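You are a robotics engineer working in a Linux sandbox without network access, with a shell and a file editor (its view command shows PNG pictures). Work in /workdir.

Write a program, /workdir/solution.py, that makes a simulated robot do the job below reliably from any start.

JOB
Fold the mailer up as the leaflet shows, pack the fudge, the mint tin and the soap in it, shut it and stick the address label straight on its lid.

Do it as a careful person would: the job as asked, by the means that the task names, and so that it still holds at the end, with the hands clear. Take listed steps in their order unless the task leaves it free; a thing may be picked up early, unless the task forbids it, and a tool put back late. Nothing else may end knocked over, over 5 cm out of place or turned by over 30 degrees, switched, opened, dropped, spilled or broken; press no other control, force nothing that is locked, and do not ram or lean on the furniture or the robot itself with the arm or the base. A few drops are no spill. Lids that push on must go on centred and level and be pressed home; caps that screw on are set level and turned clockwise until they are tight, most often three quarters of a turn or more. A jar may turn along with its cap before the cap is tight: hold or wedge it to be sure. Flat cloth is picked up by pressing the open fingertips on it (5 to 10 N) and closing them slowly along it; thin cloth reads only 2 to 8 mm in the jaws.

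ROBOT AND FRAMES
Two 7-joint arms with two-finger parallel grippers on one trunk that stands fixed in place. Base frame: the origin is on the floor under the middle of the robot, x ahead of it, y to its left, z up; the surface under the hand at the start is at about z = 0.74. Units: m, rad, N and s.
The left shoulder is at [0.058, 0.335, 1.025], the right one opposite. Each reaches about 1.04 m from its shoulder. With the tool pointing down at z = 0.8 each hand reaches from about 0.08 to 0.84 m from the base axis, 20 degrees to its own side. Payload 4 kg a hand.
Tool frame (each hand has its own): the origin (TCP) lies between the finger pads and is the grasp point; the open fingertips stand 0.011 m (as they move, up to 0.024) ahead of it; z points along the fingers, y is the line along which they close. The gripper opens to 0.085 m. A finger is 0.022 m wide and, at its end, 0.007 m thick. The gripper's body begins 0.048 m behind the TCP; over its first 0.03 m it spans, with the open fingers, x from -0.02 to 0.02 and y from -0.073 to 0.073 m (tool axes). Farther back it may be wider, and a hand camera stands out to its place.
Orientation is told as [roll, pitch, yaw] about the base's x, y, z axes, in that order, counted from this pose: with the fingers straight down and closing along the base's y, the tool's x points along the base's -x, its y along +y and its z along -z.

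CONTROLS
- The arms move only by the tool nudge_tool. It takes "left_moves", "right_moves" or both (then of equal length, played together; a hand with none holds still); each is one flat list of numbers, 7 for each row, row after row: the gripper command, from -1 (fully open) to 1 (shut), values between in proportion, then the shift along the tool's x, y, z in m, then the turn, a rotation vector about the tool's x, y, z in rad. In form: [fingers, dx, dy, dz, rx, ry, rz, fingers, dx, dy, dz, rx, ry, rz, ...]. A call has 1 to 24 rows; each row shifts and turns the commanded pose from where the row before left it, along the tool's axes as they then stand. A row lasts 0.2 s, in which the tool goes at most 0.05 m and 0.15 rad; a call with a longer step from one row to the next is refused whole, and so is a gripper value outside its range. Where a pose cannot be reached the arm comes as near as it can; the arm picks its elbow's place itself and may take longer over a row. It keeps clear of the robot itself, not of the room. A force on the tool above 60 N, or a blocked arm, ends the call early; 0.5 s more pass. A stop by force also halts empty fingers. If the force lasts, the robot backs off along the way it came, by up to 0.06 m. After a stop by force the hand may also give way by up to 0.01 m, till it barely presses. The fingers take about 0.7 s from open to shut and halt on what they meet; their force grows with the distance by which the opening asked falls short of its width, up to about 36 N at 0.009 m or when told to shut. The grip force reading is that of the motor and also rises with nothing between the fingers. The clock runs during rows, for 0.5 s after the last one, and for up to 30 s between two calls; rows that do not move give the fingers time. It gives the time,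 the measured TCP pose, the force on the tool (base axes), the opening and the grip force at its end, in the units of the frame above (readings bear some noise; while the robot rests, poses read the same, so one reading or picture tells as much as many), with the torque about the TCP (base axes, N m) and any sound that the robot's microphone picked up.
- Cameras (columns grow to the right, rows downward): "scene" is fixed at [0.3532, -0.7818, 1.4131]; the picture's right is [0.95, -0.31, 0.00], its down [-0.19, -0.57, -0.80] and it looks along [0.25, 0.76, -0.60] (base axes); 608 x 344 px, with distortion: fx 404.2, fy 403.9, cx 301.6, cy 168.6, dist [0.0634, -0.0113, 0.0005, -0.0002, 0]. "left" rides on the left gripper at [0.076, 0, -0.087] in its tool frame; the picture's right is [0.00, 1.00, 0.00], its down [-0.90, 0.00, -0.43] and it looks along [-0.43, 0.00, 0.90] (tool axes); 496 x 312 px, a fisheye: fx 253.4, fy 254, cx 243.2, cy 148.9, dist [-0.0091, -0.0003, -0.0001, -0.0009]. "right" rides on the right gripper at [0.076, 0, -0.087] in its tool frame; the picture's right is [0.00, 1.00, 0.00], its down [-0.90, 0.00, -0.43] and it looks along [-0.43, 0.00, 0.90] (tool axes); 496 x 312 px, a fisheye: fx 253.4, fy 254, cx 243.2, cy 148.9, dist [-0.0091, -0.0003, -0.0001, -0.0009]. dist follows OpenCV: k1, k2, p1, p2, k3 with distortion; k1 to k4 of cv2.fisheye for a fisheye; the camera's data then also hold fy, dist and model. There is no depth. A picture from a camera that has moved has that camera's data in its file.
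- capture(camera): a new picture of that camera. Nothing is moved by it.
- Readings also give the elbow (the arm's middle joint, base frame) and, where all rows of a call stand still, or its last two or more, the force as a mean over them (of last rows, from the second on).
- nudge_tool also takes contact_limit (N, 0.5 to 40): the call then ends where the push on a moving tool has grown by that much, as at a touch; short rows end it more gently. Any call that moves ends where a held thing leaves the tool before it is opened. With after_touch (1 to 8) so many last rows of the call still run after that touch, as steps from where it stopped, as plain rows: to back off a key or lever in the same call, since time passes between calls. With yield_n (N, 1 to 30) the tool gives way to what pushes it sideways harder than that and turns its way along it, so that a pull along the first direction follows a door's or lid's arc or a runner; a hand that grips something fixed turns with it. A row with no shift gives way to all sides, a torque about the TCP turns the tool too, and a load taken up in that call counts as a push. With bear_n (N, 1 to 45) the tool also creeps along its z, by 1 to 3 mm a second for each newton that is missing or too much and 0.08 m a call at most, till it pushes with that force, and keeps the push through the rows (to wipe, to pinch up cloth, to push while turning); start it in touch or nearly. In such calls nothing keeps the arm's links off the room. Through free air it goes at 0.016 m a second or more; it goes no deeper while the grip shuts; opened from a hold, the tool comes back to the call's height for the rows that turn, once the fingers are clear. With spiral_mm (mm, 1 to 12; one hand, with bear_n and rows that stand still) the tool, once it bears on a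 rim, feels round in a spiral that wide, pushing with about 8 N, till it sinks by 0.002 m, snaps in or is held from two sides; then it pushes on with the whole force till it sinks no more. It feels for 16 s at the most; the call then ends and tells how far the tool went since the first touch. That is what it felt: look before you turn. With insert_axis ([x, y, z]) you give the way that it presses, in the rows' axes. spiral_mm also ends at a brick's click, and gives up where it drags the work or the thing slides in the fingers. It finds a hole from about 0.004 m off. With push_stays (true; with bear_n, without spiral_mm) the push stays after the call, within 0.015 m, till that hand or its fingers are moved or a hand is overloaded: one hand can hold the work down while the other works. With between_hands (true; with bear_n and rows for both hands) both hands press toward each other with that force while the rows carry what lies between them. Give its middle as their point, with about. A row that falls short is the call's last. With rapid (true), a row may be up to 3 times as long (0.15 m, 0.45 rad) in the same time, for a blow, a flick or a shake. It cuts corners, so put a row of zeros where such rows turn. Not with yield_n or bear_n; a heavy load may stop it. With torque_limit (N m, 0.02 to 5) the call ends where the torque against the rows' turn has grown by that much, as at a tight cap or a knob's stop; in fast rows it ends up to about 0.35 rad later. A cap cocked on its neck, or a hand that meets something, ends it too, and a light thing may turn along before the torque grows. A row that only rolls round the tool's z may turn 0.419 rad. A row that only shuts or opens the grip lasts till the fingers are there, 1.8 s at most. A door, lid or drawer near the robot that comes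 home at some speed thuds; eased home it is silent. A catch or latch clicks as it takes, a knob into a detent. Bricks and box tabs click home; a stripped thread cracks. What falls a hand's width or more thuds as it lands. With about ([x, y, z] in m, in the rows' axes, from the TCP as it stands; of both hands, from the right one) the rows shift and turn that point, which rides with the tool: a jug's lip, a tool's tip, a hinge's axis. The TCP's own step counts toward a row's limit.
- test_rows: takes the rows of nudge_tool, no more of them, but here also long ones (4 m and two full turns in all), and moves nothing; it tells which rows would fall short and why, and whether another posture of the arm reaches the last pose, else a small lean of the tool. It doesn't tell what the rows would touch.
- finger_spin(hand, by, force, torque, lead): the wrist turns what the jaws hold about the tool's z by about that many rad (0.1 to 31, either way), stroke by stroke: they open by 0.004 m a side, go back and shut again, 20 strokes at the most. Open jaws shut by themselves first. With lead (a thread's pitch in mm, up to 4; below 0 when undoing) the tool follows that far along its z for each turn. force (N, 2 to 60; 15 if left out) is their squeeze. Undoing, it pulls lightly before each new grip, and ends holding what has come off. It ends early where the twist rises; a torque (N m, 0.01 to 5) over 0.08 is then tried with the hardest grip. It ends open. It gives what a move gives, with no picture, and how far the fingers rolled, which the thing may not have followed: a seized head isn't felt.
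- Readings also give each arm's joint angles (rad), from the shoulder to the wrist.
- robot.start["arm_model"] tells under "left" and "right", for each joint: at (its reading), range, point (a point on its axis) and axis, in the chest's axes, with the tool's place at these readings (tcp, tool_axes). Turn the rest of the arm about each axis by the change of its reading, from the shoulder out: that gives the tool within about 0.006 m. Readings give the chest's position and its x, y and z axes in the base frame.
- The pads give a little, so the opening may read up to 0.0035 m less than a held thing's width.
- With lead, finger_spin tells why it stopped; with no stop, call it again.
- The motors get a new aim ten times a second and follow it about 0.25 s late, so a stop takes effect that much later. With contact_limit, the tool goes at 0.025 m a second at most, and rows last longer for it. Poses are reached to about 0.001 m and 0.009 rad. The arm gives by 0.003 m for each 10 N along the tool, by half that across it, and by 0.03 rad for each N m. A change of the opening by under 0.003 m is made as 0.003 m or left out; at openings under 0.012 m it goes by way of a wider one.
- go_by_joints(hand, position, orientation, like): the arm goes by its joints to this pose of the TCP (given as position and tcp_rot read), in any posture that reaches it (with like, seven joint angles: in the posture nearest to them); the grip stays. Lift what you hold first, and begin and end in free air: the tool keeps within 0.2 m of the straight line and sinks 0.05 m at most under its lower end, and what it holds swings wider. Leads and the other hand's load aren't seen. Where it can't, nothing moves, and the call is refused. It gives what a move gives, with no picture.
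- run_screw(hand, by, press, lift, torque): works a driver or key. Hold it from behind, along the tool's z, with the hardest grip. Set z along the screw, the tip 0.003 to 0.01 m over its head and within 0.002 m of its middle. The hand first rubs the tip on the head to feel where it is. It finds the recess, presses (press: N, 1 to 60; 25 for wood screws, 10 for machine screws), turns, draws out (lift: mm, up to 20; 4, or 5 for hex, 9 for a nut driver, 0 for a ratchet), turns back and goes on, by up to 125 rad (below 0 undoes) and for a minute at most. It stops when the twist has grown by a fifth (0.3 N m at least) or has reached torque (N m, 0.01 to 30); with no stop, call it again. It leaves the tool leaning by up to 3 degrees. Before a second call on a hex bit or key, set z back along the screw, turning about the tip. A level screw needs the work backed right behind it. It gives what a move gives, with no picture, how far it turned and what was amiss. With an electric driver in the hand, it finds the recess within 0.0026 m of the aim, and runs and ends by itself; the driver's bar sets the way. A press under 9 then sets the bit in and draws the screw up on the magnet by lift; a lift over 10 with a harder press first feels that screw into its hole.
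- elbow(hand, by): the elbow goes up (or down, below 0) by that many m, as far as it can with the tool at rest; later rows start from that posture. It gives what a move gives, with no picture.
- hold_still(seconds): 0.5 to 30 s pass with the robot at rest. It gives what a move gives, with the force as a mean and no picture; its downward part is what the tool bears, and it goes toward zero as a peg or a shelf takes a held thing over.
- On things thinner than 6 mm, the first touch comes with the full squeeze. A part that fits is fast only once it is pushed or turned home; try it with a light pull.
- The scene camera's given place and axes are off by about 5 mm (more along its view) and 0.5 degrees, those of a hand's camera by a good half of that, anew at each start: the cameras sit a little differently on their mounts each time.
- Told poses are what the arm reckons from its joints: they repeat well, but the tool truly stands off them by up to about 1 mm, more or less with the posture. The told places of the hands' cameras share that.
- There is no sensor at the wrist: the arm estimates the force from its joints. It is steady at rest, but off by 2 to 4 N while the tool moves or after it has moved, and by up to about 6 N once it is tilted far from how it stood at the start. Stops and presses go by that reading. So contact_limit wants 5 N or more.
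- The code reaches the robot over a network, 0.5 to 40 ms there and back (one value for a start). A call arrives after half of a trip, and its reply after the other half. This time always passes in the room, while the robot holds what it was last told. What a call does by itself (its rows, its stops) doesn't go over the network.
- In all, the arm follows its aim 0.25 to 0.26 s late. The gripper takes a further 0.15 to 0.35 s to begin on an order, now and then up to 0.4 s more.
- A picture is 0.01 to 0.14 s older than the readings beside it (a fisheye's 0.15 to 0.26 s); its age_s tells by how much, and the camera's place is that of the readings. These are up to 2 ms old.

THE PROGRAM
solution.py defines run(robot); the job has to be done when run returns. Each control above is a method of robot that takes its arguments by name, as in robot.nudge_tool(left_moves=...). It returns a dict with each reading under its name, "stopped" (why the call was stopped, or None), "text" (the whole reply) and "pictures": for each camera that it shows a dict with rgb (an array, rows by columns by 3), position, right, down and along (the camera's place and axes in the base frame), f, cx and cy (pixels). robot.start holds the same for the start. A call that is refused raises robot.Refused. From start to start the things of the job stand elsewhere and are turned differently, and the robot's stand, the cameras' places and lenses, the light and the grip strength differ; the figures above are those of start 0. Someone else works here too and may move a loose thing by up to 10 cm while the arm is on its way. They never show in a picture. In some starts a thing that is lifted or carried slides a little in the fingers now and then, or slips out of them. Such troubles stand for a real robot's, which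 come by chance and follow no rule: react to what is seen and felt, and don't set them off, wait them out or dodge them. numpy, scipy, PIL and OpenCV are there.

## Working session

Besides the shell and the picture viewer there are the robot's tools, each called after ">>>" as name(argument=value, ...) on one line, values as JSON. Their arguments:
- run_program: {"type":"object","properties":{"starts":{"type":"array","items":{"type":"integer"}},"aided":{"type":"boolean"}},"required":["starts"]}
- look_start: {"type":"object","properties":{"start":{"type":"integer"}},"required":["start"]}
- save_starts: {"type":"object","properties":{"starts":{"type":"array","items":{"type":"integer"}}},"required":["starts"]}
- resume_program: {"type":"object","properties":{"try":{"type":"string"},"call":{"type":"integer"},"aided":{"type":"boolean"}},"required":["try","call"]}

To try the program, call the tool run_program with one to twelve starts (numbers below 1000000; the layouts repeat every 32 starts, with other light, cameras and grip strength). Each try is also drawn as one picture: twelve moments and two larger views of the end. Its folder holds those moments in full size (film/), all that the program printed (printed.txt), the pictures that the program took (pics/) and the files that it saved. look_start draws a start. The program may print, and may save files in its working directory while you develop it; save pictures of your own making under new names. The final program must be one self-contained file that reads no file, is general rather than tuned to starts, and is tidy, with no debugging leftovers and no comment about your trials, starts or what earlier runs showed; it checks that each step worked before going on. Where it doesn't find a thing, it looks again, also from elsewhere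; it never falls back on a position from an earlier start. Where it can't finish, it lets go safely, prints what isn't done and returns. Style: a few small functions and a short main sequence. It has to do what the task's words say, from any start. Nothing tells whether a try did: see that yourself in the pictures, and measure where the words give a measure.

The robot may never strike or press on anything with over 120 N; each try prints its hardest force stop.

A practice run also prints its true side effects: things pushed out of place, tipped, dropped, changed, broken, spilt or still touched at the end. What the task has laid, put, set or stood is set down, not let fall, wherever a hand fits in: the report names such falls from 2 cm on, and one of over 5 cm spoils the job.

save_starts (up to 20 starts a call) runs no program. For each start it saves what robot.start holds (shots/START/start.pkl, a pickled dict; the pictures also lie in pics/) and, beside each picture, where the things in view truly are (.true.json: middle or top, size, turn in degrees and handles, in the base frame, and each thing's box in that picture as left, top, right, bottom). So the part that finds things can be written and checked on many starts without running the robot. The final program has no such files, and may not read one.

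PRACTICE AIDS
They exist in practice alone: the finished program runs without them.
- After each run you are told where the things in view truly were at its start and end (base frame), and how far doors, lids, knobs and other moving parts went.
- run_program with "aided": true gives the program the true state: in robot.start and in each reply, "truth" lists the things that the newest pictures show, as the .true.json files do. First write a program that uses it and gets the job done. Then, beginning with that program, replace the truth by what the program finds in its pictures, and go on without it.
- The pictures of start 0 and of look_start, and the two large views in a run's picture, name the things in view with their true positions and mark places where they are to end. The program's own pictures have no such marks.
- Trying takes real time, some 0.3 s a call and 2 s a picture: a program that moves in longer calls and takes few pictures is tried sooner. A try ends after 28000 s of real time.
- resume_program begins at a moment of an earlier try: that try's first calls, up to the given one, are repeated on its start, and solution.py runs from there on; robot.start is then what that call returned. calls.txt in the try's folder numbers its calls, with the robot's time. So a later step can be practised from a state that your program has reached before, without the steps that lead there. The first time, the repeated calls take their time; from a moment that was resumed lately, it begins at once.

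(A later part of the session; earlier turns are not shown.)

>>> run_program(starts=[97,99,100,101,103,104,105,106,108,109,110,120], aided=true)

```text
start 97: the program ran to its end; ended at 257 s after 145 calls; force stops 0; side effects: none; picture: runs/062_start97/film.png
truly, at the start (base frame, m): mailer middle [0.562, 0.082, 0.741], turned -173.0 degrees; fudge middle [0.675, 0.445, 0.748], turned -35.0 degrees; mailer inside top [0.563, 0.078, 0.743], turned -173.0 degrees; mint tin middle [0.504, 0.554, 0.748], turned -167.0 degrees; soap middle [0.436, 0.397, 0.748], turned -156.0 degrees; address label middle [0.431, -0.327, 0.816], turned -65.0 degrees; mailer right inner wall middle [0.356, 0.058, 0.741], turned to -0.0 degrees (shut 90.0, open 0.0); mailer right wall top middle [0.393, 0.062, 0.741], turned to -0.0 degrees (shut 90.0, open 0.0); mailer right back ear middle [0.453, -0.024, 0.741], turned to 0.0 degrees (shut 90.0, open 0.0); mailer right outer wall middle [0.43, 0.066, 0.741], turned to -0.0 degrees (shut 90.0, open 0.0); mailer right lid wing middle [0.472, -0.116, 0.741], turned to 0.0 degrees (shut 90.0, open 0.0); mailer right front ear middle [0.431, 0.159, 0.741], turned to -0.0 degrees (shut 90.0, open 0.0); mailer back wall middle [0.573, -0.011, 0.741], turned to -0.0 degrees (shut 90.0, open 0.0); mailer lid middle [0.584, -0.102, 0.741], turned to -0.0 degrees (shut 90.0, open 0.0); mailer front wall middle [0.552, 0.174, 0.741], turned to 0.0 degrees (shut 90.0, open 0.0); label feeder middle [0.461, -0.313, 0.777], turned -65.0 degrees
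truly, at the end (base frame, m): mailer middle [0.488, 0.152, 0.742], turned -87.0 degrees; fudge middle [0.675, 0.445, 0.748], turned -35.0 degrees; mailer inside top [0.492, 0.152, 0.743], turned -87.0 degrees; mint tin middle [0.504, 0.554, 0.748], turned -167.0 degrees; soap middle [0.403, 0.508, 0.748], turned -156.0 degrees; address label middle [0.431, -0.327, 0.816], turned -65.0 degrees
truly, parts that move: mailer right inner wall turns from 90 (shut) to 0 (open) degrees: -0 at the start, -0 to -0 on the way, 0 at the end; mailer right wall top turns from 90 (shut) to 0 (open) degrees: -0 at the start, -0 to 0.1 on the way, 0.1 at the end; mailer right back ear turns from 90 (shut) to 0 (open) degrees: 0 at the start, 0 to 0.1 on the way, 0.1 at the end; mailer right outer wall turns from 90 (shut) to 0 (open) degrees: -0 at the start, -0 to -0 on the way, -0 at the end; mailer right lid wing turns from 90 (shut) to 0 (open) degrees: 0 at the start, 0 to 0.1 on the way, 0.1 at the end; mailer right front ear turns from 90 (shut) to 0 (open) degrees: -0 at the start, -0 to -0 on the way, 0 at the end; mailer back wall turns from 90 (shut) to 0 (open) degrees: -0 at the start, -0 to -0 on the way, 0 at the end; mailer lid turns from 90 (shut) to 0 (open) degrees: -0 at the start, -0 to -0 on the way, -0 at the end
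Stopped: raise front did not work. Not done: fold tray, pack goods, shut mailer, label mailer

start 99: the program ran to its end; ended at 664 s after 377 calls; force stops 0; side effects: post mints is still touched; picture: runs/062_start99/film.png
truly, at the start (base frame, m): mailer middle [0.498, -0.136, 0.741], turned -15.0 degrees; fudge middle [0.607, 0.387, 0.748], turned -107.0 degrees; mailer inside top [0.499, -0.132, 0.743], turned -15.0 degrees; mint tin middle [0.424, 0.188, 0.748], turned 91.0 degrees; soap middle [0.361, 0.407, 0.748], turned -178.0 degrees; address label middle [0.475, -0.386, 0.816], turned -121.0 degrees; mailer front wall middle [0.475, -0.226, 0.741], turned to 0.0 degrees (shut 90.0, open 0.0); mailer tuck flap middle [0.567, 0.129, 0.741], turned to -0.0 degrees (shut 90.0, open 0.0); mailer right front ear middle [0.592, -0.256, 0.741], turned to -0.0 degrees (shut 90.0, open 0.0); mailer right outer wall middle [0.627, -0.17, 0.741], turned to -0.0 degrees (shut 90.0, open 0.0); mailer left lid wing middle [0.436, 0.072, 0.741], turned to 0.0 degrees (shut 90.0, open 0.0); mailer back wall middle [0.522, -0.046, 0.741], turned to -0.0 degrees (shut 90.0, open 0.0); mailer lid middle [0.545, 0.043, 0.741], turned to -0.0 degrees (shut 90.0, open 0.0); mailer left front ear middle [0.358, -0.195, 0.741], turned to -0.0 degrees (shut 90.0, open 0.0); mailer right wall top middle [0.664, -0.179, 0.741], turned to 0.0 degrees (shut 90.0, open 0.0); mailer left outer wall middle [0.37, -0.103, 0.741], turned to -0.0 degrees (shut 90.0, open 0.0)
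truly, at the end (base frame, m): mailer middle [0.528, 0.02, 0.741], turned -90.0 degrees; fudge middle [0.645, 0.423, 0.748], turned -109.0 degrees; mailer inside top [0.532, 0.02, 0.743], turned -90.0 degrees; mint tin middle [0.398, 0.33, 1.206], turned 0.0 degrees; soap middle [0.361, 0.407, 0.748], turned -178.0 degrees; address label middle [0.475, -0.386, 0.816], turned -121.0 degrees; mailer tuck flap middle [0.585, 0.02, 0.956], turned to 0.0 degrees (shut 90.0, open 0.0); mailer right lid wing middle [0.586, -0.093, 0.868], turned to 0.1 degrees (shut 90.0, open 0.0); mailer left lid wing middle [0.587, 0.133, 0.868], turned to -1.4 degrees (shut 90.0, open 0.0)
truly, parts that move: mailer front wall turns from 90 (shut) to 0 (open) degrees: 0 at the start, 0 to 137.4 on the way, 90.7 at the end; mailer tuck flap turns from 90 (shut) to 0 (open) degrees: -0 at the start, -0 to 0.1 on the way, 0 at the end; mailer right front ear turns from 90 (shut) to 0 (open) degrees: -0 at the start, -5.2 to 155.3 on the way, 89.5 at the end; mailer right outer wall turns from 90 (shut) to 0 (open) degrees: -0 at the start, -0 to 90.5 on the way, 89.6 at the end; mailer left lid wing turns from 90 (shut) to 0 (open) degrees: 0 at the start, -2.5 to 0.1 on the way, -1.4 at the end; mailer back wall turns from 90 (shut) to 0 (open) degrees: -0 at the start, -0 to 144.1 on the way, 90.8 at the end; mailer lid turns from 90 (shut) to 0 (open) degrees: -0 at the start, -0.3 to 0.1 on the way, -0.2 at the end; mailer left front ear turns from 90 (shut) to 0 (open) degrees: -0 at the start, -5.2 to 154.5 on the way, 89.5 at the end
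Stopped: the mint tin is not seen. Not done: pack goods, shut mailer, label mailer

start 100: the program ran to its end; ended at 927 s after 531 calls; force stops 0; side effects: none; picture: runs/062_start100/film.png
truly, at the start (base frame, m): mailer middle [0.519, -0.04, 0.741], turned -99.0 degrees; fudge middle [0.629, 0.341, 0.748], turned -99.0 degrees; mailer inside top [0.523, -0.041, 0.743], turned -99.0 degrees; mint tin middle [0.684, 0.147, 0.748], turned -136.0 degrees; soap middle [0.506, 0.275, 0.748], turned -150.0 degrees; address label middle [0.658, -0.347, 0.816], turned -64.0 degrees; mailer right outer wall middle [0.499, -0.172, 0.741], turned to -0.0 degrees (shut 90.0, open 0.0); mailer right wall top middle [0.493, -0.209, 0.741], turned to 0.0 degrees (shut 90.0, open 0.0); mailer right inner wall middle [0.487, -0.246, 0.741], turned to 0.0 degrees (shut 90.0, open 0.0); mailer right back ear middle [0.591, -0.174, 0.741], turned to 0.0 degrees (shut 90.0, open 0.0); mailer right front ear middle [0.409, -0.146, 0.741], turned to -0.0 degrees (shut 90.0, open 0.0); mailer back wall middle [0.611, -0.055, 0.741], turned to -0.0 degrees (shut 90.0, open 0.0); mailer right lid wing middle [0.685, -0.18, 0.741], turned to 0.0 degrees (shut 90.0, open 0.0); mailer front wall middle [0.427, -0.026, 0.741], turned to 0.0 degrees (shut 90.0, open 0.0); label feeder middle [0.688, -0.333, 0.777], turned -64.0 degrees; mailer lid middle [0.702, -0.069, 0.741], turned to -0.0 degrees (shut 90.0, open 0.0)
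truly, at the end (base frame, m): address label middle [0.536, 0.004, 0.81], turned -91.0 degrees
truly, parts that move: mailer right outer wall turns from 90 (shut) to 0 (open) degrees: -0 at the start, -0 to 90.5 on the way, 89.6 at the end; mailer right wall top turns from 90 (shut) to 0 (open) degrees: 0 at the start, 0 to 94.1 on the way, 90.5 at the end; mailer right inner wall turns from 90 (shut) to 0 (open) degrees: 0 at the start, -0.1 to 154.7 on the way, 88.9 at the end; mailer right back ear turns from 90 (shut) to 0 (open) degrees: 0 at the start, -4.7 to 151.6 on the way, 89.5 at the end; mailer right front ear turns from 90 (shut) to 0 (open) degrees: -0 at the start, -1.4 to 154.5 on the way, 89.5 at the end; mailer back wall turns from 90 (shut) to 0 (open) degrees: -0 at the start, -0 to 143.5 on the way, 90.5 at the end; mailer right lid wing turns from 90 (shut) to 0 (open) degrees: 0 at the start, 0 to 159 on the way, 93.7 at the end; mailer front wall turns from 90 (shut) to 0 (open) degrees: 0 at the start, 0 to 135 on the way, 89.4 at the end

start 101: the program ran to its end; ended at 932 s after 529 calls; force stops 0; side effects: none; picture: runs/062_start101/film.png
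truly, at the start (base frame, m): mailer middle [0.549, 0.037, 0.741], turned -120.0 degrees; fudge middle [0.613, 0.496, 0.748], turned -83.0 degrees; mailer inside top [0.553, 0.035, 0.743], turned -120.0 degrees; mint tin middle [0.736, 0.302, 0.748], turned 1.0 degrees; soap middle [0.588, 0.335, 0.748], turned 79.0 degrees; address label middle [0.577, -0.331, 0.816], turned -69.0 degrees; mailer right outer wall middle [0.482, -0.078, 0.741], turned to -0.0 degrees (shut 90.0, open 0.0); mailer right wall top middle [0.463, -0.111, 0.741], turned to 0.0 degrees (shut 90.0, open 0.0); mailer right inner wall middle [0.444, -0.143, 0.741], turned to 0.0 degrees (shut 90.0, open 0.0); mailer right front ear middle [0.409, -0.022, 0.741], turned to -0.0 degrees (shut 90.0, open 0.0); mailer left front ear middle [0.531, 0.188, 0.741], turned to -0.0 degrees (shut 90.0, open 0.0); mailer right back ear middle [0.568, -0.114, 0.741], turned to 0.0 degrees (shut 90.0, open 0.0); mailer front wall middle [0.469, 0.084, 0.741], turned to 0.0 degrees (shut 90.0, open 0.0); mailer back wall middle [0.63, -0.01, 0.741], turned to -0.0 degrees (shut 90.0, open 0.0); mailer left wall top middle [0.635, 0.184, 0.741], turned to 0.0 degrees (shut 90.0, open 0.0); mailer left inner wall middle [0.654, 0.216, 0.741], turned to 0.0 degrees (shut 90.0, open 0.0)
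truly, at the end (base frame, m): address label middle [0.538, 0.001, 0.811], turned -90.0 degrees
truly, parts that move: mailer right outer wall turns from 90 (shut) to 0 (open) degrees: -0 at the start, -0 to 90.5 on the way, 89.6 at the end; mailer right wall top turns from 90 (shut) to 0 (open) degrees: 0 at the start, 0 to 94.1 on the way, 90.5 at the end; mailer right inner wall turns from 90 (shut) to 0 (open) degrees: 0 at the start, -0.1 to 154.5 on the way, 88.9 at the end; mailer right front ear turns from 90 (shut) to 0 (open) degrees: -0 at the start, -4.3 to 154 on the way, 89.5 at the end; mailer left front ear turns from 90 (shut) to 0 (open) degrees: -0 at the start, -4.3 to 158.2 on the way, 89.5 at the end; mailer right back ear turns from 90 (shut) to 0 (open) degrees: 0 at the start, -5.7 to 152.4 on the way, 89.5 at the end; mailer front wall turns from 90 (shut) to 0 (open) degrees: 0 at the start, 0 to 136.8 on the way, 89.4 at the end; mailer back wall turns from 90 (shut) to 0 (open) degrees: -0 at the start, -0 to 143.8 on the way, 90.2 at the end

start 103: the program ran to its end; ended at 904 s after 560 calls; force stops 0; side effects: post fudge broken; picture: runs/062_start103/film.png
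truly, at the start (base frame, m): mailer middle [0.53, 0.086, 0.741], turned -106.0 degrees; fudge middle [0.653, 0.422, 0.748], turned 162.0 degrees; mailer inside top [0.534, 0.085, 0.743], turned -106.0 degrees; mint tin middle [0.721, 0.273, 0.748], turned -170.0 degrees; soap middle [0.527, 0.437, 0.748], turned 118.0 degrees; address label middle [0.508, -0.313, 0.816], turned -109.0 degrees; mailer left inner wall middle [0.588, 0.286, 0.741], turned to 0.0 degrees (shut 90.0, open 0.0); mailer right front ear middle [0.407, -0.005, 0.741], turned to -0.0 degrees (shut 90.0, open 0.0); mailer left wall top middle [0.578, 0.25, 0.741], turned to 0.0 degrees (shut 90.0, open 0.0); mailer left front ear middle [0.475, 0.228, 0.741], turned to -0.0 degrees (shut 90.0, open 0.0); mailer left outer wall middle [0.567, 0.214, 0.741], turned to -0.0 degrees (shut 90.0, open 0.0); mailer right wall top middle [0.482, -0.078, 0.741], turned to 0.0 degrees (shut 90.0, open 0.0); mailer right outer wall middle [0.493, -0.042, 0.741], turned to -0.0 degrees (shut 90.0, open 0.0); mailer right inner wall middle [0.472, -0.114, 0.741], turned to 0.0 degrees (shut 90.0, open 0.0); mailer front wall middle [0.44, 0.112, 0.741], turned to 0.0 degrees (shut 90.0, open 0.0); mailer left back ear middle [0.652, 0.177, 0.741], turned to 0.0 degrees (shut 90.0, open 0.0)
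truly, at the end (base frame, m): mailer middle [0.529, 0.022, 0.741], turned -90.0 degrees; fudge middle [0.652, 0.419, 0.748], turned 161.0 degrees; mailer inside top [0.533, 0.022, 0.743], turned -90.0 degrees; mint tin middle [0.536, 0.022, 0.751], turned 180.0 degrees; soap middle [0.535, 0.022, 0.767], turned 0.0 degrees; address label middle [0.508, -0.313, 0.816], turned -109.0 degrees; mailer tuck flap middle [0.587, 0.022, 0.956], turned to 0.0 degrees (shut 90.0, open 0.0); mailer right lid wing middle [0.588, -0.09, 0.868], turned to 0.0 degrees (shut 90.0, open 0.0); mailer left lid wing middle [0.587, 0.135, 0.868], turned to -1.4 degrees (shut 90.0, open 0.0)
truly, parts that move: mailer left inner wall turns from 90 (shut) to 0 (open) degrees: 0 at the start, 0 to 154.4 on the way, 88.5 at the end; mailer right front ear turns from 90 (shut) to 0 (open) degrees: -0 at the start, -1.9 to 154.9 on the way, 89.5 at the end; mailer left wall top turns from 90 (shut) to 0 (open) degrees: 0 at the start, 0 to 94.8 on the way, 90.9 at the end; mailer left front ear turns from 90 (shut) to 0 (open) degrees: -0 at the start, -1.9 to 157.1 on the way, 89.6 at the end; mailer left outer wall turns from 90 (shut) to 0 (open) degrees: -0 at the start, -0 to 90.5 on the way, 89.6 at the end; mailer right wall top turns from 90 (shut) to 0 (open) degrees: 0 at the start, 0 to 94.1 on the way, 92.5 at the end; mailer right outer wall turns from 90 (shut) to 0 (open) degrees: -0 at the start, -0 to 90.5 on the way, 89.6 at the end; mailer right inner wall turns from 90 (shut) to 0 (open) degrees: 0 at the start, 0 to 154.4 on the way, 86.9 at the end
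Stopped: pack did not work. Not done: pack goods, shut mailer, label mailer

start 104: the program ran to its end; ended at 921 s after 600 calls; force stops 0; side effects: none; picture: runs/062_start104/film.png
truly, at the start (base frame, m): mailer middle [0.569, -0.072, 0.741], turned -18.0 degrees; fudge middle [0.575, 0.312, 0.748], turned 114.0 degrees; mailer inside top [0.57, -0.068, 0.743], turned -18.0 degrees; mint tin middle [0.38, 0.319, 0.748], turned -84.0 degrees; soap middle [0.71, 0.352, 0.748], turned 80.0 degrees; address label middle [0.438, -0.333, 0.816], turned -78.0 degrees; mailer front wall middle [0.54, -0.16, 0.741], turned to 0.0 degrees (shut 90.0, open 0.0); label feeder middle [0.471, -0.326, 0.777], turned -78.0 degrees; mailer left front ear middle [0.425, -0.122, 0.741], turned to -0.0 degrees (shut 90.0, open 0.0); mailer right front ear middle [0.656, -0.197, 0.741], turned to -0.0 degrees (shut 90.0, open 0.0); mailer left outer wall middle [0.442, -0.031, 0.741], turned to -0.0 degrees (shut 90.0, open 0.0); mailer left wall top middle [0.406, -0.019, 0.741], turned to 0.0 degrees (shut 90.0, open 0.0); mailer right outer wall middle [0.695, -0.113, 0.741], turned to -0.0 degrees (shut 90.0, open 0.0); mailer left lid wing middle [0.519, 0.14, 0.741], turned to 0.0 degrees (shut 90.0, open 0.0); mailer tuck flap middle [0.654, 0.188, 0.741], turned to -0.0 degrees (shut 90.0, open 0.0); mailer back wall middle [0.598, 0.017, 0.741], turned to -0.0 degrees (shut 90.0, open 0.0)
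truly, at the end (base frame, m): mailer middle [0.529, 0.022, 0.741], turned -90.0 degrees; fudge middle [0.608, 0.477, 0.748], turned 115.0 degrees; mailer inside top [0.533, 0.022, 0.743], turned -90.0 degrees; mint tin middle [0.534, 0.021, 0.751], turned -180.0 degrees; soap middle [0.538, 0.021, 0.767], turned 0.0 degrees; address label middle [0.438, -0.333, 0.816], turned -78.0 degrees; mailer tuck flap middle [0.586, 0.022, 0.956], turned to 0.0 degrees (shut 90.0, open 0.0); mailer right lid wing middle [0.587, -0.091, 0.868], turned to 0.2 degrees (shut 90.0, open 0.0); mailer left lid wing middle [0.587, 0.135, 0.868], turned to -1.4 degrees (shut 90.0, open 0.0)
truly, parts that move: mailer front wall turns from 90 (shut) to 0 (open) degrees: 0 at the start, -0.1 to 135.4 on the way, 90.1 at the end; mailer left front ear turns from 90 (shut) to 0 (open) degrees: -0 at the start, -2.1 to 155.3 on the way, 89.5 at the end; mailer right front ear turns from 90 (shut) to 0 (open) degrees: -0 at the start, -2.1 to 154.4 on the way, 89.5 at the end; mailer left outer wall turns from 90 (shut) to 0 (open) degrees: -0 at the start, -0 to 90.5 on the way, 89.6 at the end; mailer left wall top turns from 90 (shut) to 0 (open) degrees: 0 at the start, 0 to 94.8 on the way, 90.7 at the end; mailer right outer wall turns from 90 (shut) to 0 (open) degrees: -0 at the start, -0 to 90.5 on the way, 89.6 at the end; mailer left lid wing turns from 90 (shut) to 0 (open) degrees: 0 at the start, -2 to 0.2 on the way, -1.4 at the end; mailer tuck flap turns from 90 (shut) to 0 (open) degrees: -0 at the start, -0 to -0 on the way, 0 at the end
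Stopped: pack did not work. Not done: pack goods, shut mailer, label mailer

start 105: the program ran to its end; ended at 1010 s after 563 calls; force stops 0; side effects: none; picture: runs/062_start105/film.png
truly, at the start (base frame, m): mailer middle [0.584, -0.028, 0.741], turned -56.0 degrees; fudge middle [0.764, 0.258, 0.748], turned 1.0 degrees; mailer inside top [0.587, -0.025, 0.743], turned -56.0 degrees; mint tin middle [0.676, 0.38, 0.748], turned -78.0 degrees; soap middle [0.511, 0.293, 0.748], turned 128.0 degrees; address label middle [0.636, -0.367, 0.816], turned -77.0 degrees; mailer right front ear middle [0.576, -0.18, 0.741], turned to -0.0 degrees (shut 90.0, open 0.0); mailer front wall middle [0.507, -0.08, 0.741], turned to 0.0 degrees (shut 90.0, open 0.0); mailer right outer wall middle [0.659, -0.138, 0.741], turned to -0.0 degrees (shut 90.0, open 0.0); mailer right wall top middle [0.68, -0.169, 0.741], turned to 0.0 degrees (shut 90.0, open 0.0); label feeder middle [0.669, -0.36, 0.777], turned -77.0 degrees; mailer right inner wall middle [0.701, -0.2, 0.741], turned to 0.0 degrees (shut 90.0, open 0.0); mailer left front ear middle [0.44, 0.021, 0.741], turned to -0.0 degrees (shut 90.0, open 0.0); mailer right back ear middle [0.729, -0.076, 0.741], turned to 0.0 degrees (shut 90.0, open 0.0); mailer back wall middle [0.662, 0.025, 0.741], turned to -0.0 degrees (shut 90.0, open 0.0); mailer left outer wall middle [0.509, 0.082, 0.741], turned to -0.0 degrees (shut 90.0, open 0.0)
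truly, at the end (base frame, m): address label middle [0.532, 0.0, 0.81], turned -92.0 degrees
truly, parts that move: mailer right front ear turns from 90 (shut) to 0 (open) degrees: -0 at the start, -1.3 to 155.1 on the way, 89.6 at the end; mailer front wall turns from 90 (shut) to 0 (open) degrees: 0 at the start, 0 to 134.9 on the way, 89.4 at the end; mailer right outer wall turns from 90 (shut) to 0 (open) degrees: -0 at the start, -0 to 90.5 on the way, 89.6 at the end; mailer right wall top turns from 90 (shut) to 0 (open) degrees: 0 at the start, 0 to 94.1 on the way, 90.7 at the end; mailer right inner wall turns from 90 (shut) to 0 (open) degrees: 0 at the start, 0 to 154.5 on the way, 88.7 at the end; mailer left front ear turns from 90 (shut) to 0 (open) degrees: -0 at the start, -1.3 to 157.2 on the way, 89.5 at the end; mailer right back ear turns from 90 (shut) to 0 (open) degrees: 0 at the start, -4.8 to 152.4 on the way, 89.5 at the end; mailer back wall turns from 90 (shut) to 0 (open) degrees: -0 at the start, -0 to 143.5 on the way, 90.6 at the end

start 106: the program ran to its end; ended at 35 s after 18 calls; force stops 0; side effects: none; picture: runs/062_start106/film.png
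truly, at the start (base frame, m): mailer middle [0.595, 0.086, 0.741], turned -111.0 degrees; fudge middle [0.803, 0.274, 0.748], turned -144.0 degrees; mailer inside top [0.599, 0.084, 0.743], turned -111.0 degrees; mint tin middle [0.568, 0.448, 0.748], turned 5.0 degrees; soap middle [0.525, 0.329, 0.748], turned 100.0 degrees; address label middle [0.568, -0.334, 0.816], turned -107.0 degrees; mailer left front ear middle [0.551, 0.232, 0.741], turned to -0.0 degrees (shut 90.0, open 0.0); mailer left inner wall middle [0.668, 0.281, 0.741], turned to 0.0 degrees (shut 90.0, open 0.0); mailer left wall top middle [0.655, 0.246, 0.741], turned to 0.0 degrees (shut 90.0, open 0.0); mailer right inner wall middle [0.522, -0.109, 0.741], turned to 0.0 degrees (shut 90.0, open 0.0); mailer right wall top middle [0.535, -0.074, 0.741], turned to 0.0 degrees (shut 90.0, open 0.0); mailer left outer wall middle [0.642, 0.21, 0.741], turned to -0.0 degrees (shut 90.0, open 0.0); mailer right front ear middle [0.466, 0.004, 0.741], turned to -0.0 degrees (shut 90.0, open 0.0); mailer right outer wall middle [0.548, -0.039, 0.741], turned to -0.0 degrees (shut 90.0, open 0.0); mailer front wall middle [0.508, 0.118, 0.741], turned to 0.0 degrees (shut 90.0, open 0.0); mailer right back ear middle [0.639, -0.06, 0.741], turned to 0.0 degrees (shut 90.0, open 0.0)
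truly, at the end (base frame, m): mailer middle [0.595, 0.086, 0.741], turned -111.0 degrees; fudge middle [0.803, 0.274, 0.748], turned -144.0 degrees; mailer inside top [0.599, 0.084, 0.743], turned -111.0 degrees; mint tin middle [0.568, 0.448, 0.748], turned 5.0 degrees; soap middle [0.525, 0.329, 0.748], turned 100.0 degrees; address label middle [0.568, -0.334, 0.816], turned -107.0 degrees
truly, parts that move: mailer left front ear turns from 90 (shut) to 0 (open) degrees: -0 at the start, -0 to -0 on the way, -0 at the end; mailer left inner wall turns from 90 (shut) to 0 (open) degrees: 0 at the start, 0 to 0 on the way, 0 at the end; mailer left wall top turns from 90 (shut) to 0 (open) degrees: 0 at the start, 0 to 0 on the way, 0 at the end; mailer right inner wall turns from 90 (shut) to 0 (open) degrees: 0 at the start, 0 to 0 on the way, 0 at the end; mailer right wall top turns from 90 (shut) to 0 (open) degrees: 0 at the start, 0 to 0 on the way, 0 at the end; mailer left outer wall turns from 90 (shut) to 0 (open) degrees: -0 at the start, -0 to -0 on the way, -0 at the end; mailer right front ear turns from 90 (shut) to 0 (open) degrees: -0 at the start, -0 to -0 on the way, -0 at the end; mailer right outer wall turns from 90 (shut) to 0 (open) degrees: -0 at the start, -0 to -0 on the way, -0 at the end
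Stopped: the mailer is not seen. Not done: lay out, fold tray, pack goods, shut mailer, label mailer

start 108: the program ran to its end; ended at 964 s after 541 calls; force stops 0; side effects: none; picture: runs/062_start108/film.png
truly, at the start (base frame, m): mailer middle [0.581, 0.041, 0.741], turned -11.0 degrees; fudge middle [0.779, 0.334, 0.748], turned 154.0 degrees; mailer inside top [0.582, 0.045, 0.743], turned -11.0 degrees; mint tin middle [0.601, 0.42, 0.748], turned 24.0 degrees; soap middle [0.495, 0.506, 0.748], turned 63.0 degrees; address label middle [0.564, -0.39, 0.816], turned -112.0 degrees; mailer left lid wing middle [0.505, 0.245, 0.741], turned to 0.0 degrees (shut 90.0, open 0.0); mailer tuck flap middle [0.633, 0.31, 0.741], turned to -0.0 degrees (shut 90.0, open 0.0); mailer lid middle [0.616, 0.224, 0.741], turned to -0.0 degrees (shut 90.0, open 0.0); mailer left back ear middle [0.479, 0.155, 0.741], turned to 0.0 degrees (shut 90.0, open 0.0); mailer left front ear middle [0.444, -0.026, 0.741], turned to -0.0 degrees (shut 90.0, open 0.0); mailer front wall middle [0.563, -0.05, 0.741], turned to 0.0 degrees (shut 90.0, open 0.0); mailer back wall middle [0.599, 0.133, 0.741], turned to -0.0 degrees (shut 90.0, open 0.0); mailer left outer wall middle [0.45, 0.067, 0.741], turned to -0.0 degrees (shut 90.0, open 0.0); mailer left wall top middle [0.413, 0.074, 0.741], turned to -0.0 degrees (shut 90.0, open 0.0); mailer right lid wing middle [0.727, 0.202, 0.741], turned to 0.0 degrees (shut 90.0, open 0.0)
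truly, at the end (base frame, m): address label middle [0.535, 0.001, 0.81], turned -91.0 degrees
truly, parts that move: mailer left lid wing turns from 90 (shut) to 0 (open) degrees: 0 at the start, -2.6 to 162.4 on the way, 89.2 at the end; mailer tuck flap turns from 90 (shut) to 0 (open) degrees: -0 at the start, -0 to 127.6 on the way, 88.1 at the end; mailer lid turns from 90 (shut) to 0 (open) degrees: -0 at the start, -3.5 to 91.5 on the way, 91.4 at the end; mailer left back ear turns from 90 (shut) to 0 (open) degrees: 0 at the start, -17.7 to 152.7 on the way, 89.5 at the end; mailer left front ear turns from 90 (shut) to 0 (open) degrees: -0 at the start, -0.1 to 153.3 on the way, 89.5 at the end; mailer front wall turns from 90 (shut) to 0 (open) degrees: 0 at the start, -0.1 to 134.1 on the way, 89.4 at the end; mailer back wall turns from 90 (shut) to 0 (open) degrees: -0 at the start, -0 to 143.8 on the way, 90.4 at the end; mailer left outer wall turns from 90 (shut) to 0 (open) degrees: -0 at the start, -0 to 90.5 on the way, 89.6 at the end

start 109: the program ran to its end; ended at 254 s after 180 calls; force stops 0; side effects: post fudge broken; picture: runs/062_start109/film.png
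truly, at the start (base frame, m): mailer middle [0.545, -0.205, 0.741], turned -30.0 degrees; fudge middle [0.453, 0.086, 0.748], turned 165.0 degrees; mailer inside top [0.547, -0.201, 0.743], turned -30.0 degrees; mint tin middle [0.66, 0.157, 0.748], turned -96.0 degrees; soap middle [0.479, 0.366, 0.748], turned -151.0 degrees; address label middle [0.497, -0.449, 0.816], turned -88.0 degrees; mailer front wall middle [0.498, -0.286, 0.741], turned to 0.0 degrees (shut 90.0, open 0.0); mailer left front ear middle [0.393, -0.224, 0.741], turned to -0.0 degrees (shut 90.0, open 0.0); mailer left outer wall middle [0.429, -0.139, 0.741], turned to -0.0 degrees (shut 90.0, open 0.0); mailer left wall top middle [0.396, -0.12, 0.741], turned to -0.0 degrees (shut 90.0, open 0.0); mailer right front ear middle [0.604, -0.345, 0.741], turned to -0.0 degrees (shut 90.0, open 0.0); label feeder middle [0.53, -0.447, 0.777], turned -88.0 degrees; mailer back wall middle [0.591, -0.123, 0.741], turned to -0.0 degrees (shut 90.0, open 0.0); mailer right outer wall middle [0.66, -0.271, 0.741], turned to -0.0 degrees (shut 90.0, open 0.0); mailer left back ear middle [0.485, -0.064, 0.741], turned to 0.0 degrees (shut 90.0, open 0.0); mailer left inner wall middle [0.364, -0.101, 0.741], turned to -0.0 degrees (shut 90.0, open 0.0)
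truly, at the end (base frame, m): mailer middle [0.545, -0.205, 0.741], turned -30.0 degrees; fudge middle [0.454, 0.09, 0.748], turned 166.0 degrees; mailer inside top [0.547, -0.201, 0.743], turned -30.0 degrees; mint tin middle [0.729, 0.302, 0.748], turned -96.0 degrees; soap middle [0.465, 0.412, 0.748], turned -151.0 degrees; address label middle [0.497, -0.449, 0.816], turned -88.0 degrees
truly, parts that move: mailer front wall turns from 90 (shut) to 0 (open) degrees: 0 at the start, 0 to 0 on the way, 0 at the end; mailer left front ear turns from 90 (shut) to 0 (open) degrees: -0 at the start, -0 to -0 on the way, -0 at the end; mailer left outer wall turns from 90 (shut) to 0 (open) degrees: -0 at the start, -0 to -0 on the way, -0 at the end; mailer left wall top turns from 90 (shut) to 0 (open) degrees: -0 at the start, -0 to -0 on the way, -0 at the end; mailer right front ear turns from 90 (shut) to 0 (open) degrees: -0 at the start, -0 to -0 on the way, -0 at the end; mailer back wall turns from 90 (shut) to 0 (open) degrees: -0 at the start, -0 to -0 on the way, -0 at the end; mailer right outer wall turns from 90 (shut) to 0 (open) degrees: -0 at the start, -0 to -0 on the way, -0 at the end; mailer left back ear turns from 90 (shut) to 0 (open) degrees: 0 at the start, 0 to 0 on the way, 0 at the end
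Stopped: the goods are in the way. Not done: lay out, fold tray, pack goods, shut mailer, label mailer

start 110: the program ran to its end; ended at 657 s after 382 calls; force stops 0; side effects: post mints is still touched; picture: runs/062_start110/film.png
truly, at the start (base frame, m): mailer middle [0.626, -0.009, 0.741], turned 172.0 degrees; fudge middle [0.652, 0.381, 0.748], turned 177.0 degrees; mailer inside top [0.626, -0.013, 0.743], turned 172.0 degrees; mint tin middle [0.521, 0.284, 0.748], turned 28.0 degrees; soap middle [0.774, 0.214, 0.748], turned -169.0 degrees; address label middle [0.645, -0.457, 0.816], turned -70.0 degrees; mailer right lid wing middle [0.49, -0.178, 0.741], turned to 0.0 degrees (shut 90.0, open 0.0); mailer lid middle [0.602, -0.193, 0.741], turned to -0.0 degrees (shut 90.0, open 0.0); mailer right back ear middle [0.494, -0.084, 0.741], turned to 0.0 degrees (shut 90.0, open 0.0); mailer tuck flap middle [0.59, -0.28, 0.741], turned to -0.0 degrees (shut 90.0, open 0.0); mailer back wall middle [0.614, -0.102, 0.741], turned to -0.0 degrees (shut 90.0, open 0.0); mailer right outer wall middle [0.494, 0.009, 0.741], turned to -0.0 degrees (shut 90.0, open 0.0); mailer left lid wing middle [0.713, -0.208, 0.741], turned to 0.0 degrees (shut 90.0, open 0.0); mailer right wall top middle [0.457, 0.014, 0.741], turned to -0.0 degrees (shut 90.0, open 0.0); mailer right inner wall middle [0.42, 0.019, 0.741], turned to -0.0 degrees (shut 90.0, open 0.0); mailer left back ear middle [0.734, -0.116, 0.741], turned to 0.0 degrees (shut 90.0, open 0.0)
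truly, at the end (base frame, m): mailer middle [0.528, 0.021, 0.741], turned -90.0 degrees; fudge middle [0.652, 0.381, 0.748], turned 177.0 degrees; mailer inside top [0.532, 0.021, 0.743], turned -90.0 degrees; mint tin middle [0.4, 0.329, 1.205], turned 0.0 degrees; soap middle [0.705, 0.496, 0.748], turned -170.0 degrees; address label middle [0.645, -0.457, 0.816], turned -70.0 degrees; mailer tuck flap middle [0.584, 0.021, 0.956], turned to 0.0 degrees (shut 90.0, open 0.0); mailer right lid wing middle [0.585, -0.092, 0.868], turned to 0.1 degrees (shut 90.0, open 0.0); mailer left lid wing middle [0.585, 0.133, 0.868], turned to 0.1 degrees (shut 90.0, open 0.0)
truly, parts that move: mailer right lid wing turns from 90 (shut) to 0 (open) degrees: 0 at the start, 0 to 0.1 on the way, 0.1 at the end; mailer lid turns from 90 (shut) to 0 (open) degrees: -0 at the start, -0 to 0.1 on the way, 0.1 at the end; mailer right back ear turns from 90 (shut) to 0 (open) degrees: 0 at the start, -1.2 to 151.3 on the way, 89.5 at the end; mailer tuck flap turns from 90 (shut) to 0 (open) degrees: -0 at the start, -0 to -0 on the way, 0 at the end; mailer back wall turns from 90 (shut) to 0 (open) degrees: -0 at the start, -0 to 142.9 on the way, 90.7 at the end; mailer right outer wall turns from 90 (shut) to 0 (open) degrees: -0 at the start, -0 to 90.5 on the way, 89.6 at the end; mailer left lid wing turns from 90 (shut) to 0 (open) degrees: 0 at the start, 0 to 0.1 on the way, 0.1 at the end; mailer right wall top turns from 90 (shut) to 0 (open) degrees: -0 at the start, -0 to 94.4 on the way, 92.7 at the end
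Stopped: the mint tin is not seen. Not done: pack goods, shut mailer, label mailer

start 120: the program ran to its end; ended at 1077 s after 609 calls; force stops 0; side effects: none; picture: runs/062_start120/film.png
truly, at the start (base frame, m): mailer middle [0.644, 0.153, 0.741], turned 153.0 degrees; fudge middle [0.644, 0.436, 0.748], turned 161.0 degrees; mailer inside top [0.642, 0.149, 0.743], turned 153.0 degrees; mint tin middle [0.411, 0.462, 0.748], turned 83.0 degrees; soap middle [0.47, 0.358, 0.748], turned 134.0 degrees; address label middle [0.429, -0.294, 0.816], turned -115.0 degrees; mailer right lid wing middle [0.459, 0.04, 0.741], turned to 0.0 degrees (shut 90.0, open 0.0); mailer tuck flap middle [0.519, -0.09, 0.741], turned to -0.0 degrees (shut 90.0, open 0.0); mailer lid middle [0.559, -0.012, 0.741], turned to -0.0 degrees (shut 90.0, open 0.0); mailer right back ear middle [0.494, 0.127, 0.741], turned to 0.0 degrees (shut 90.0, open 0.0); mailer right front ear middle [0.579, 0.29, 0.741], turned to -0.0 degrees (shut 90.0, open 0.0); mailer right inner wall middle [0.459, 0.248, 0.741], turned to 0.0 degrees (shut 90.0, open 0.0); mailer back wall middle [0.601, 0.07, 0.741], turned to -0.0 degrees (shut 90.0, open 0.0); label feeder middle [0.459, -0.308, 0.777], turned -115.0 degrees; mailer right wall top middle [0.492, 0.231, 0.741], turned to 0.0 degrees (shut 90.0, open 0.0); mailer right outer wall middle [0.526, 0.214, 0.741], turned to -0.0 degrees (shut 90.0, open 0.0)
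truly, at the end (base frame, m): address label middle [0.536, 0.004, 0.811], turned -90.0 degrees
truly, parts that move: mailer right lid wing turns from 90 (shut) to 0 (open) degrees: 0 at the start, 0 to 155.9 on the way, 92.6 at the end; mailer tuck flap turns from 90 (shut) to 0 (open) degrees: -0 at the start, -0 to 127.6 on the way, 88.6 at the end; mailer lid turns from 90 (shut) to 0 (open) degrees: -0 at the start, -3.7 to 91.5 on the way, 91 at the end; mailer right back ear turns from 90 (shut) to 0 (open) degrees: 0 at the start, -5.6 to 152.4 on the way, 89.5 at the end; mailer right front ear turns from 90 (shut) to 0 (open) degrees: -0 at the start, -2.6 to 156 on the way, 89.6 at the end; mailer right inner wall turns from 90 (shut) to 0 (open) degrees: 0 at the start, 0 to 154.5 on the way, 88.6 at the end; mailer back wall turns from 90 (shut) to 0 (open) degrees: -0 at the start, -0 to 143.8 on the way, 90.7 at the end; mailer right wall top turns from 90 (shut) to 0 (open) degrees: 0 at the start, 0 to 94.1 on the way, 90.8 at the end
```

```bash
cd /workdir; for s in 103 104 109; do echo "# $s"; grep -n 'pick:5[45][0-9]\|>>\|in hand' runs/062_start$s/moves.txt | grep -v 'pick:546\|fold_ears\|roll_in' | sed 's/^[0-9]*://; s/ J[-0-9.,]*//g; s/<[a-z_<>]*:[0-9]*//; s/ | .*//' | cut -c1-130 | tail -32; done
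```

```text
# 103
465 pick:550 t795 l:e1,-0,-0 F1,0,1 w72 g0
466 pick:551 t796 l:e-0,-0,0 F1,0,2 w72 g0
467 pick:552 t797 l:e-0,-0,0 F1,1,2 w52 g0
468 pick:554 t798 l:e1,0,0 F1,-0,-1 w52 g0
   in hand fudge 0 [498.8 292.1 850. ] [([0.653, 0.421, 0.748], 0)]
482 locate:465 t813 l:e0,-0,-0 F1,-0,0 w52 g0
483 locate:466 t814
486 pick:547 t821
489 pick:547 t823
491 pick:550 t824 l:e0,-1,-0 F1,1,1 w72 g0
492 pick:551 t825 l:e-0,-0,-1 F0,-0,0 w72 g0
493 pick:552 t826 l:e-0,-0,-1 F0,-0,0 w52 g0
494 pick:554 t827 l:e0,0,0 F0,-0,-2 w52 g0
   in hand fudge 0 [499.2 292.4 850. ] [([0.652, 0.419, 0.748], 0)]
508 locate:465 t842 l:e0,-0,-0 F1,-1,-1 w52 g0
509 locate:466 t843
512 pick:547 t850
515 pick:547 t852
517 pick:550 t853 l:e0,1,0 F1,-1,1 w72 g0
518 pick:551 t854 l:e0,-0,-0 F0,-0,0 w72 g0
519 pick:552 t856 l:e0,-0,-0 F0,-0,0 w52 g0
520 pick:554 t856 l:e-0,0,-0 F2,-0,-2 w52 g0
   in hand fudge 0 [500.7 292.4 850. ] [([0.653, 0.42, 0.748], 0)]
534 locate:465 t871 l:e1,0,0 F1,-1,-0 w52 g0
535 locate:466 t872
538 pick:547 t879
541 pick:547 t882
543 pick:550 t882 l:e-1,0,-1 F0,1,-0 w72 g0
544 pick:551 t884 l:e0,0,-0 F-0,-0,0 w72 g0
545 pick:552 t885 l:e0,0,-0 F-0,-0,0 w52 g0
546 pick:554 t886 l:e0,0,0 F-0,0,-1 w52 g0
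   in hand fudge 0 [499.1 292.3 850. ] [([0.652, 0.419, 0.748], 0)]
# 104
505 pick:550 t814 l:e-1,-1,-0 F-0,-0,-0 w72 g0
506 pick:551 t815 l:e-1,-1,-0 F-1,-0,-3 w72 g0
507 pick:552 t816 l:e-1,-0,-0 F-1,-0,-3 w52 g1
508 pick:554 t818 l:e-0,-1,-1 F-0,-1,-3 w52 g0
   in hand fudge 0 [499.8 290.9 850. ] [([0.608, 0.472, 0.748], 0)]
522 locate:465 t832 l:e-1,-0,-0 F2,-2,-1 w52 g0
523 locate:466 t833
526 pick:547 t838
529 pick:547 t841
531 pick:550 t842 l:e0,-0,0 F-0,-0,-1 w72 g0
532 pick:551 t844 l:e0,-0,1 F1,-1,-2 w72 g0
533 pick:552 t845 l:e0,-0,1 F1,-2,-2 w52 g0
534 pick:554 t846 l:e0,-0,1 F-1,-0,-2 w52 g0
   in hand fudge 0 [499.6 290.3 850. ] [([0.608, 0.474, 0.748], 0)]
548 locate:465 t860 l:e1,0,1 F0,-0,-1 w52 g0
549 locate:466 t862
552 pick:547 t867
555 pick:547 t870
557 pick:550 t871 l:e-0,-1,-0 F0,-1,-1 w72 g0
558 pick:551 t872 l:e0,-0,-0 F0,0,-2 w72 g0
559 pick:552 t873 l:e0,-0,-0 F-0,0,-1 w52 g0
560 pick:554 t874 l:e0,0,-0 F-1,0,-4 w52 g0
   in hand fudge 0 [500.  290.6 850. ] [([0.607, 0.476, 0.748], 0)]
574 locate:465 t890 l:e1,1,1 F1,-0,-1 w52 g0
575 locate:466 t891
578 pick:547 t896
581 pick:547 t899
583 pick:550 t900 l:e0,-1,0 F-1,-2,-2 w72 g0
584 pick:551 t901 l:e0,-1,-0 F-0,-0,-1 w72 g0
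585 pick:552 t902 l:e-0,0,-1 F0,-1,-0 w53 g1
586 pick:554 t904 l:e0,-1,-1 F-1,0,-4 w52 g0
   in hand fudge 0 [499.6 290.5 850. ] [([0.608, 0.477, 0.748], 0)]
# 109
100 locate:465 t138 l:e-0,-1,0 F1,1,-2 w73 g0
101 locate:466 t139
104 pick:547 t145
107 pick:547 t148
109 pick:550 t149 l:e-0,-0,0 F3,-0,-0 w73 g0
110 pick:551 t150 l:e1,0,-1 F1,-0,-1 w73 g0
111 pick:552 t151 l:e1,0,0 F2,0,-0 w53 g0
112 pick:554 t152 l:e-0,0,1 F0,0,-2 w53 g0
120 locate:465 t167 l:e0,-0,0 F-0,-2,-1 w73 g0
121 locate:466 t168
124 pick:547 t174
127 pick:547 t177
129 pick:550 t178 l:e0,0,-1 F1,-1,-1 w73 g0
130 pick:551 t179 l:e0,1,0 F-0,-0,-0 w73 g0
131 pick:552 t180 l:e0,0,0 F-0,-0,-1 w53 g0
132 pick:554 t181 l:e1,0,0 F1,-0,-1 w53 g0
140 locate:465 t196 l:e-0,-0,1 F-0,1,-1 w73 g0
141 locate:466 t197
144 pick:547 t203
147 pick:547 t206
149 pick:550 t207 l:e-0,-0,-0 F0,-2,1 w73 g0
150 pick:551 t208 l:e-0,-0,-0 F1,-2,1 w73 g0
151 pick:552 t209 l:e0,-0,-0 F1,-2,1 w53 g0
152 pick:554 t210 l:e1,-1,0 F-1,1,0 w53 g0
160 locate:465 t225 l:e0,-1,0 F0,1,-1 w73 g0
161 locate:466 t226
164 pick:547 t232
167 pick:547 t234
169 pick:550 t236 l:e-0,0,-0 F0,1,-1 w73 g0
170 pick:551 t237 l:e-0,0,-0 F1,1,-1 w73 g0
171 pick:552 t238 l:e-0,0,-0 F1,1,-0 w53 g0
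172 pick:554 t239 l:e-1,-0,-0 F0,-1,-2 w53 g0
```

```bash
cd /workdir && for d in runs/062* runs/057*; do echo -n "${d#runs/}: "; grep -E 'pick:55[2345] |pick:55[2345]<|>> [0-9]* (pick|pack|put_aside|set_down)' $d/moves.txt | head -24 | sed 's/ J[-0-9.,]*//g' | awk '{ if($1==">>") printf "[%s %s] ",$2,$3; else {w=$6; if (w!~/w[67]/) printf "%s:%s%s ",$1,$6,$7} }'; echo; done; grep -h 'in hand' runs/062*/log.txt | grep -v 'fudge 0 ' | cut -c1-100 | sort | awk '{printf "%s; ", $0}' | sed 's/  */ /g; s/in hand//g'
```

```text
062_start100: 34:w54g3 35:w53g4 54:w46g18 55:w46g18 74:w48g17 75:w48g17 341:w48g18 342:w48g18 370:w46g18 371:w46g18 399:w54g3 400:w54g3 
062_start101: 34:w46g17 35:w46g18 54:w48g18 55:w48g18 322:w48g18 323:w48g18 351:w46g19 352:w46g19 380:w53g11 381:w42g0 [381 pick:554] 400:w53g1 401:w53g1 
062_start103: 35:w46g21 36:w46g20 56:w48g21 57:w48g21 362:w48g20 363:w48g20 391:w46g17 392:w44g0 [392 pick:554] 411:w46g20 412:w46g21 440:w54g0 [440 pick:552] [440 pick:552] 441:w54g0 442:w54g0 467:w52g0 468:w52g0 493:w52g0 494:w52g0 519:w52g0 520:w52g0 545:w52g0 546:w52g0 
062_start104: 44:w46g18 45:w46g18 79:w48g18 80:w48g17 99:w50g25 100:w55g2 [100 pick:554] 116:w52g1 117:w52g1 423:w48g19 424:w48g19 452:w46g19 453:w46g19 481:w52g1 482:w52g0 507:w52g1 508:w52g0 533:w52g0 534:w52g0 559:w52g0 560:w52g0 585:w53g1 586:w52g0 
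062_start105: 35:w48g18 36:w48g18 55:w46g17 56:w46g18 75:w54g2 76:w54g3 374:w48g17 375:w48g18 403:w46g18 404:w46g18 432:w54g3 433:w54g3 
062_start106: 
062_start108: 35:w54g3 36:w54g3 333:w48g17 334:w48g17 362:w46g18 363:w44g0 [363 pick:554] 382:w46g18 383:w46g18 411:w54g3 412:w54g2 
062_start109: 34:w46g20 35:w46g20 54:w48g19 55:w48g21 74:w52g21 75:w53g0 [75 pick:554] [75 pick:554] 91:w53g0 92:w53g0 111:w53g0 112:w53g0 131:w53g0 132:w53g0 151:w53g0 152:w53g0 171:w53g0 172:w53g0 
062_start110: 34:w48g3 35:w48g3 55:w46g4 56:w46g4 345:w48g2 346:w48g3 
062_start120: 35:w48g18 36:w48g18 61:w46g19 62:w46g19 399:w48g19 400:w48g18 428:w46g19 429:w46g19 457:w54g3 458:w54g3 [459 pack:904] 478:w54g4 479:w54g4 
062_start97: 35:w46g17 36:w46g18 
062_start99: 34:w54g4 35:w54g4 54:w48g20 55:w48g21 352:w48g20 353:w48g20 
057_start64: 37:w48g19 38:w48g19 57:w54g4 58:w54g4 77:w46g19 78:w46g19 370:w48g19 371:w48g19 399:w46g19 400:w46g19 428:w54g4 429:w54g5 
057_start65: 35:w46g16 36:w46g17 
057_start67: 34:w53g5 35:w54g3 54:w48g4 55:w48g3 
057_start75: 38:w54g8 39:w54g8 366:w48g18 367:w48g18 404:w46g18 405:w46g18 433:w54g4 434:w54g3 
057_start83: 34:w48g18 35:w48g18 54:w53g4 55:w53g3 74:w46g19 75:w46g19 335:w48g19 336:w48g18 364:w46g18 365:w46g18 394:w54g4 395:w54g3 
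057_start86: 34:w48g20 35:w48g19 57:w42g1 58:w45g0 86:w47g20 87:w47g20 339:w48g21 340:w48g20 368:w46g20 369:w46g19 397:w54g5 398:w54g4 
057_start88: 44:w48g19 45:w48g18 
057_start95: 38:w54g4 39:w54g4 58:w48g18 59:w48g18 78:w46g19 79:w46g19 371:w48g19 372:w48g18 400:w46g19 401:w46g19 429:w54g4 430:w54g4 
  fudge 0.8 [499.8 291.2 850. ] [([0.5, 0.291, 0.842], 0)];  fudge 0.8333 [498. 290.5 850. ] [([0.499, 0.291, 0.84], 0)];  fudge 0.8667 [498. 291. 850.] [([0.498, 0.289, 0.843], 1)];  fudge 0.9 [497.9 291.9 850. ] [([0.497, 0.291, 0.842], 0)];  fudge 0.9 [503.1 291.6 850. ] [([0.502, 0.293, 0.842], 0)];  mint tin 0.06667 [497. 291.1 850.1] [([0.496, 0.292, 0.842], 0)];  mint tin 0.1333 [499.7 291.1 850. ] [([0.498, 0.29, 0.843], 1)];  mint tin 0.5 [498.1 292.2 850. ] [([0.496, 0.291, 0.841], 0)];  mint tin 0.7 [498. 290.8 850. ] [([0.497, 0.29, 0.841], 0)];  mint tin 0.8 [498.9 290.3 850. ] [([0.496, 0.291, 0.843], 0)];  mint tin 0.9333 [496.4 290.6 850. ] [([0.493, 0.291, 0.842], 0)];  mint tin 0.9333 [498.8 290.5 850.1] [([0.496, 0.29, 0.842], 0)];  mint tin 0.9333 [499.4 291. 850. ] [([0.497, 0.292, 0.842], 0)];  mint tin 0.9667 [498.5 292.3 850. ] [([0.496, 0.293, 0.841], 0)];  soap 0.8 [501.2 291.4 850. ] [([0.499, 0.291, 0.842], 0)];  soap 0.8333 [498.6 290.8 850. ] [([0.501, 0.291, 0.84], 0)];  soap 0.8333 [500. 292.4 850. ] [([0.499, 0.292, 0.842], 0)];  soap 0.8667 [501.5 291.7 850. ] [([0.501, 0.291, 0.841], 1)];  soap 0.9333 [497.4 291.5 849.9] [([0.497, 0.291, 0.842], 0)];  soap 0.9333 [498.1 290.9 850. ] [([0.496, 0.291, 0.842], 0)];  soap 0.9333 [499.8 290.4 850. ] [([0.5, 0.29, 0.842], 0)]; 
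```

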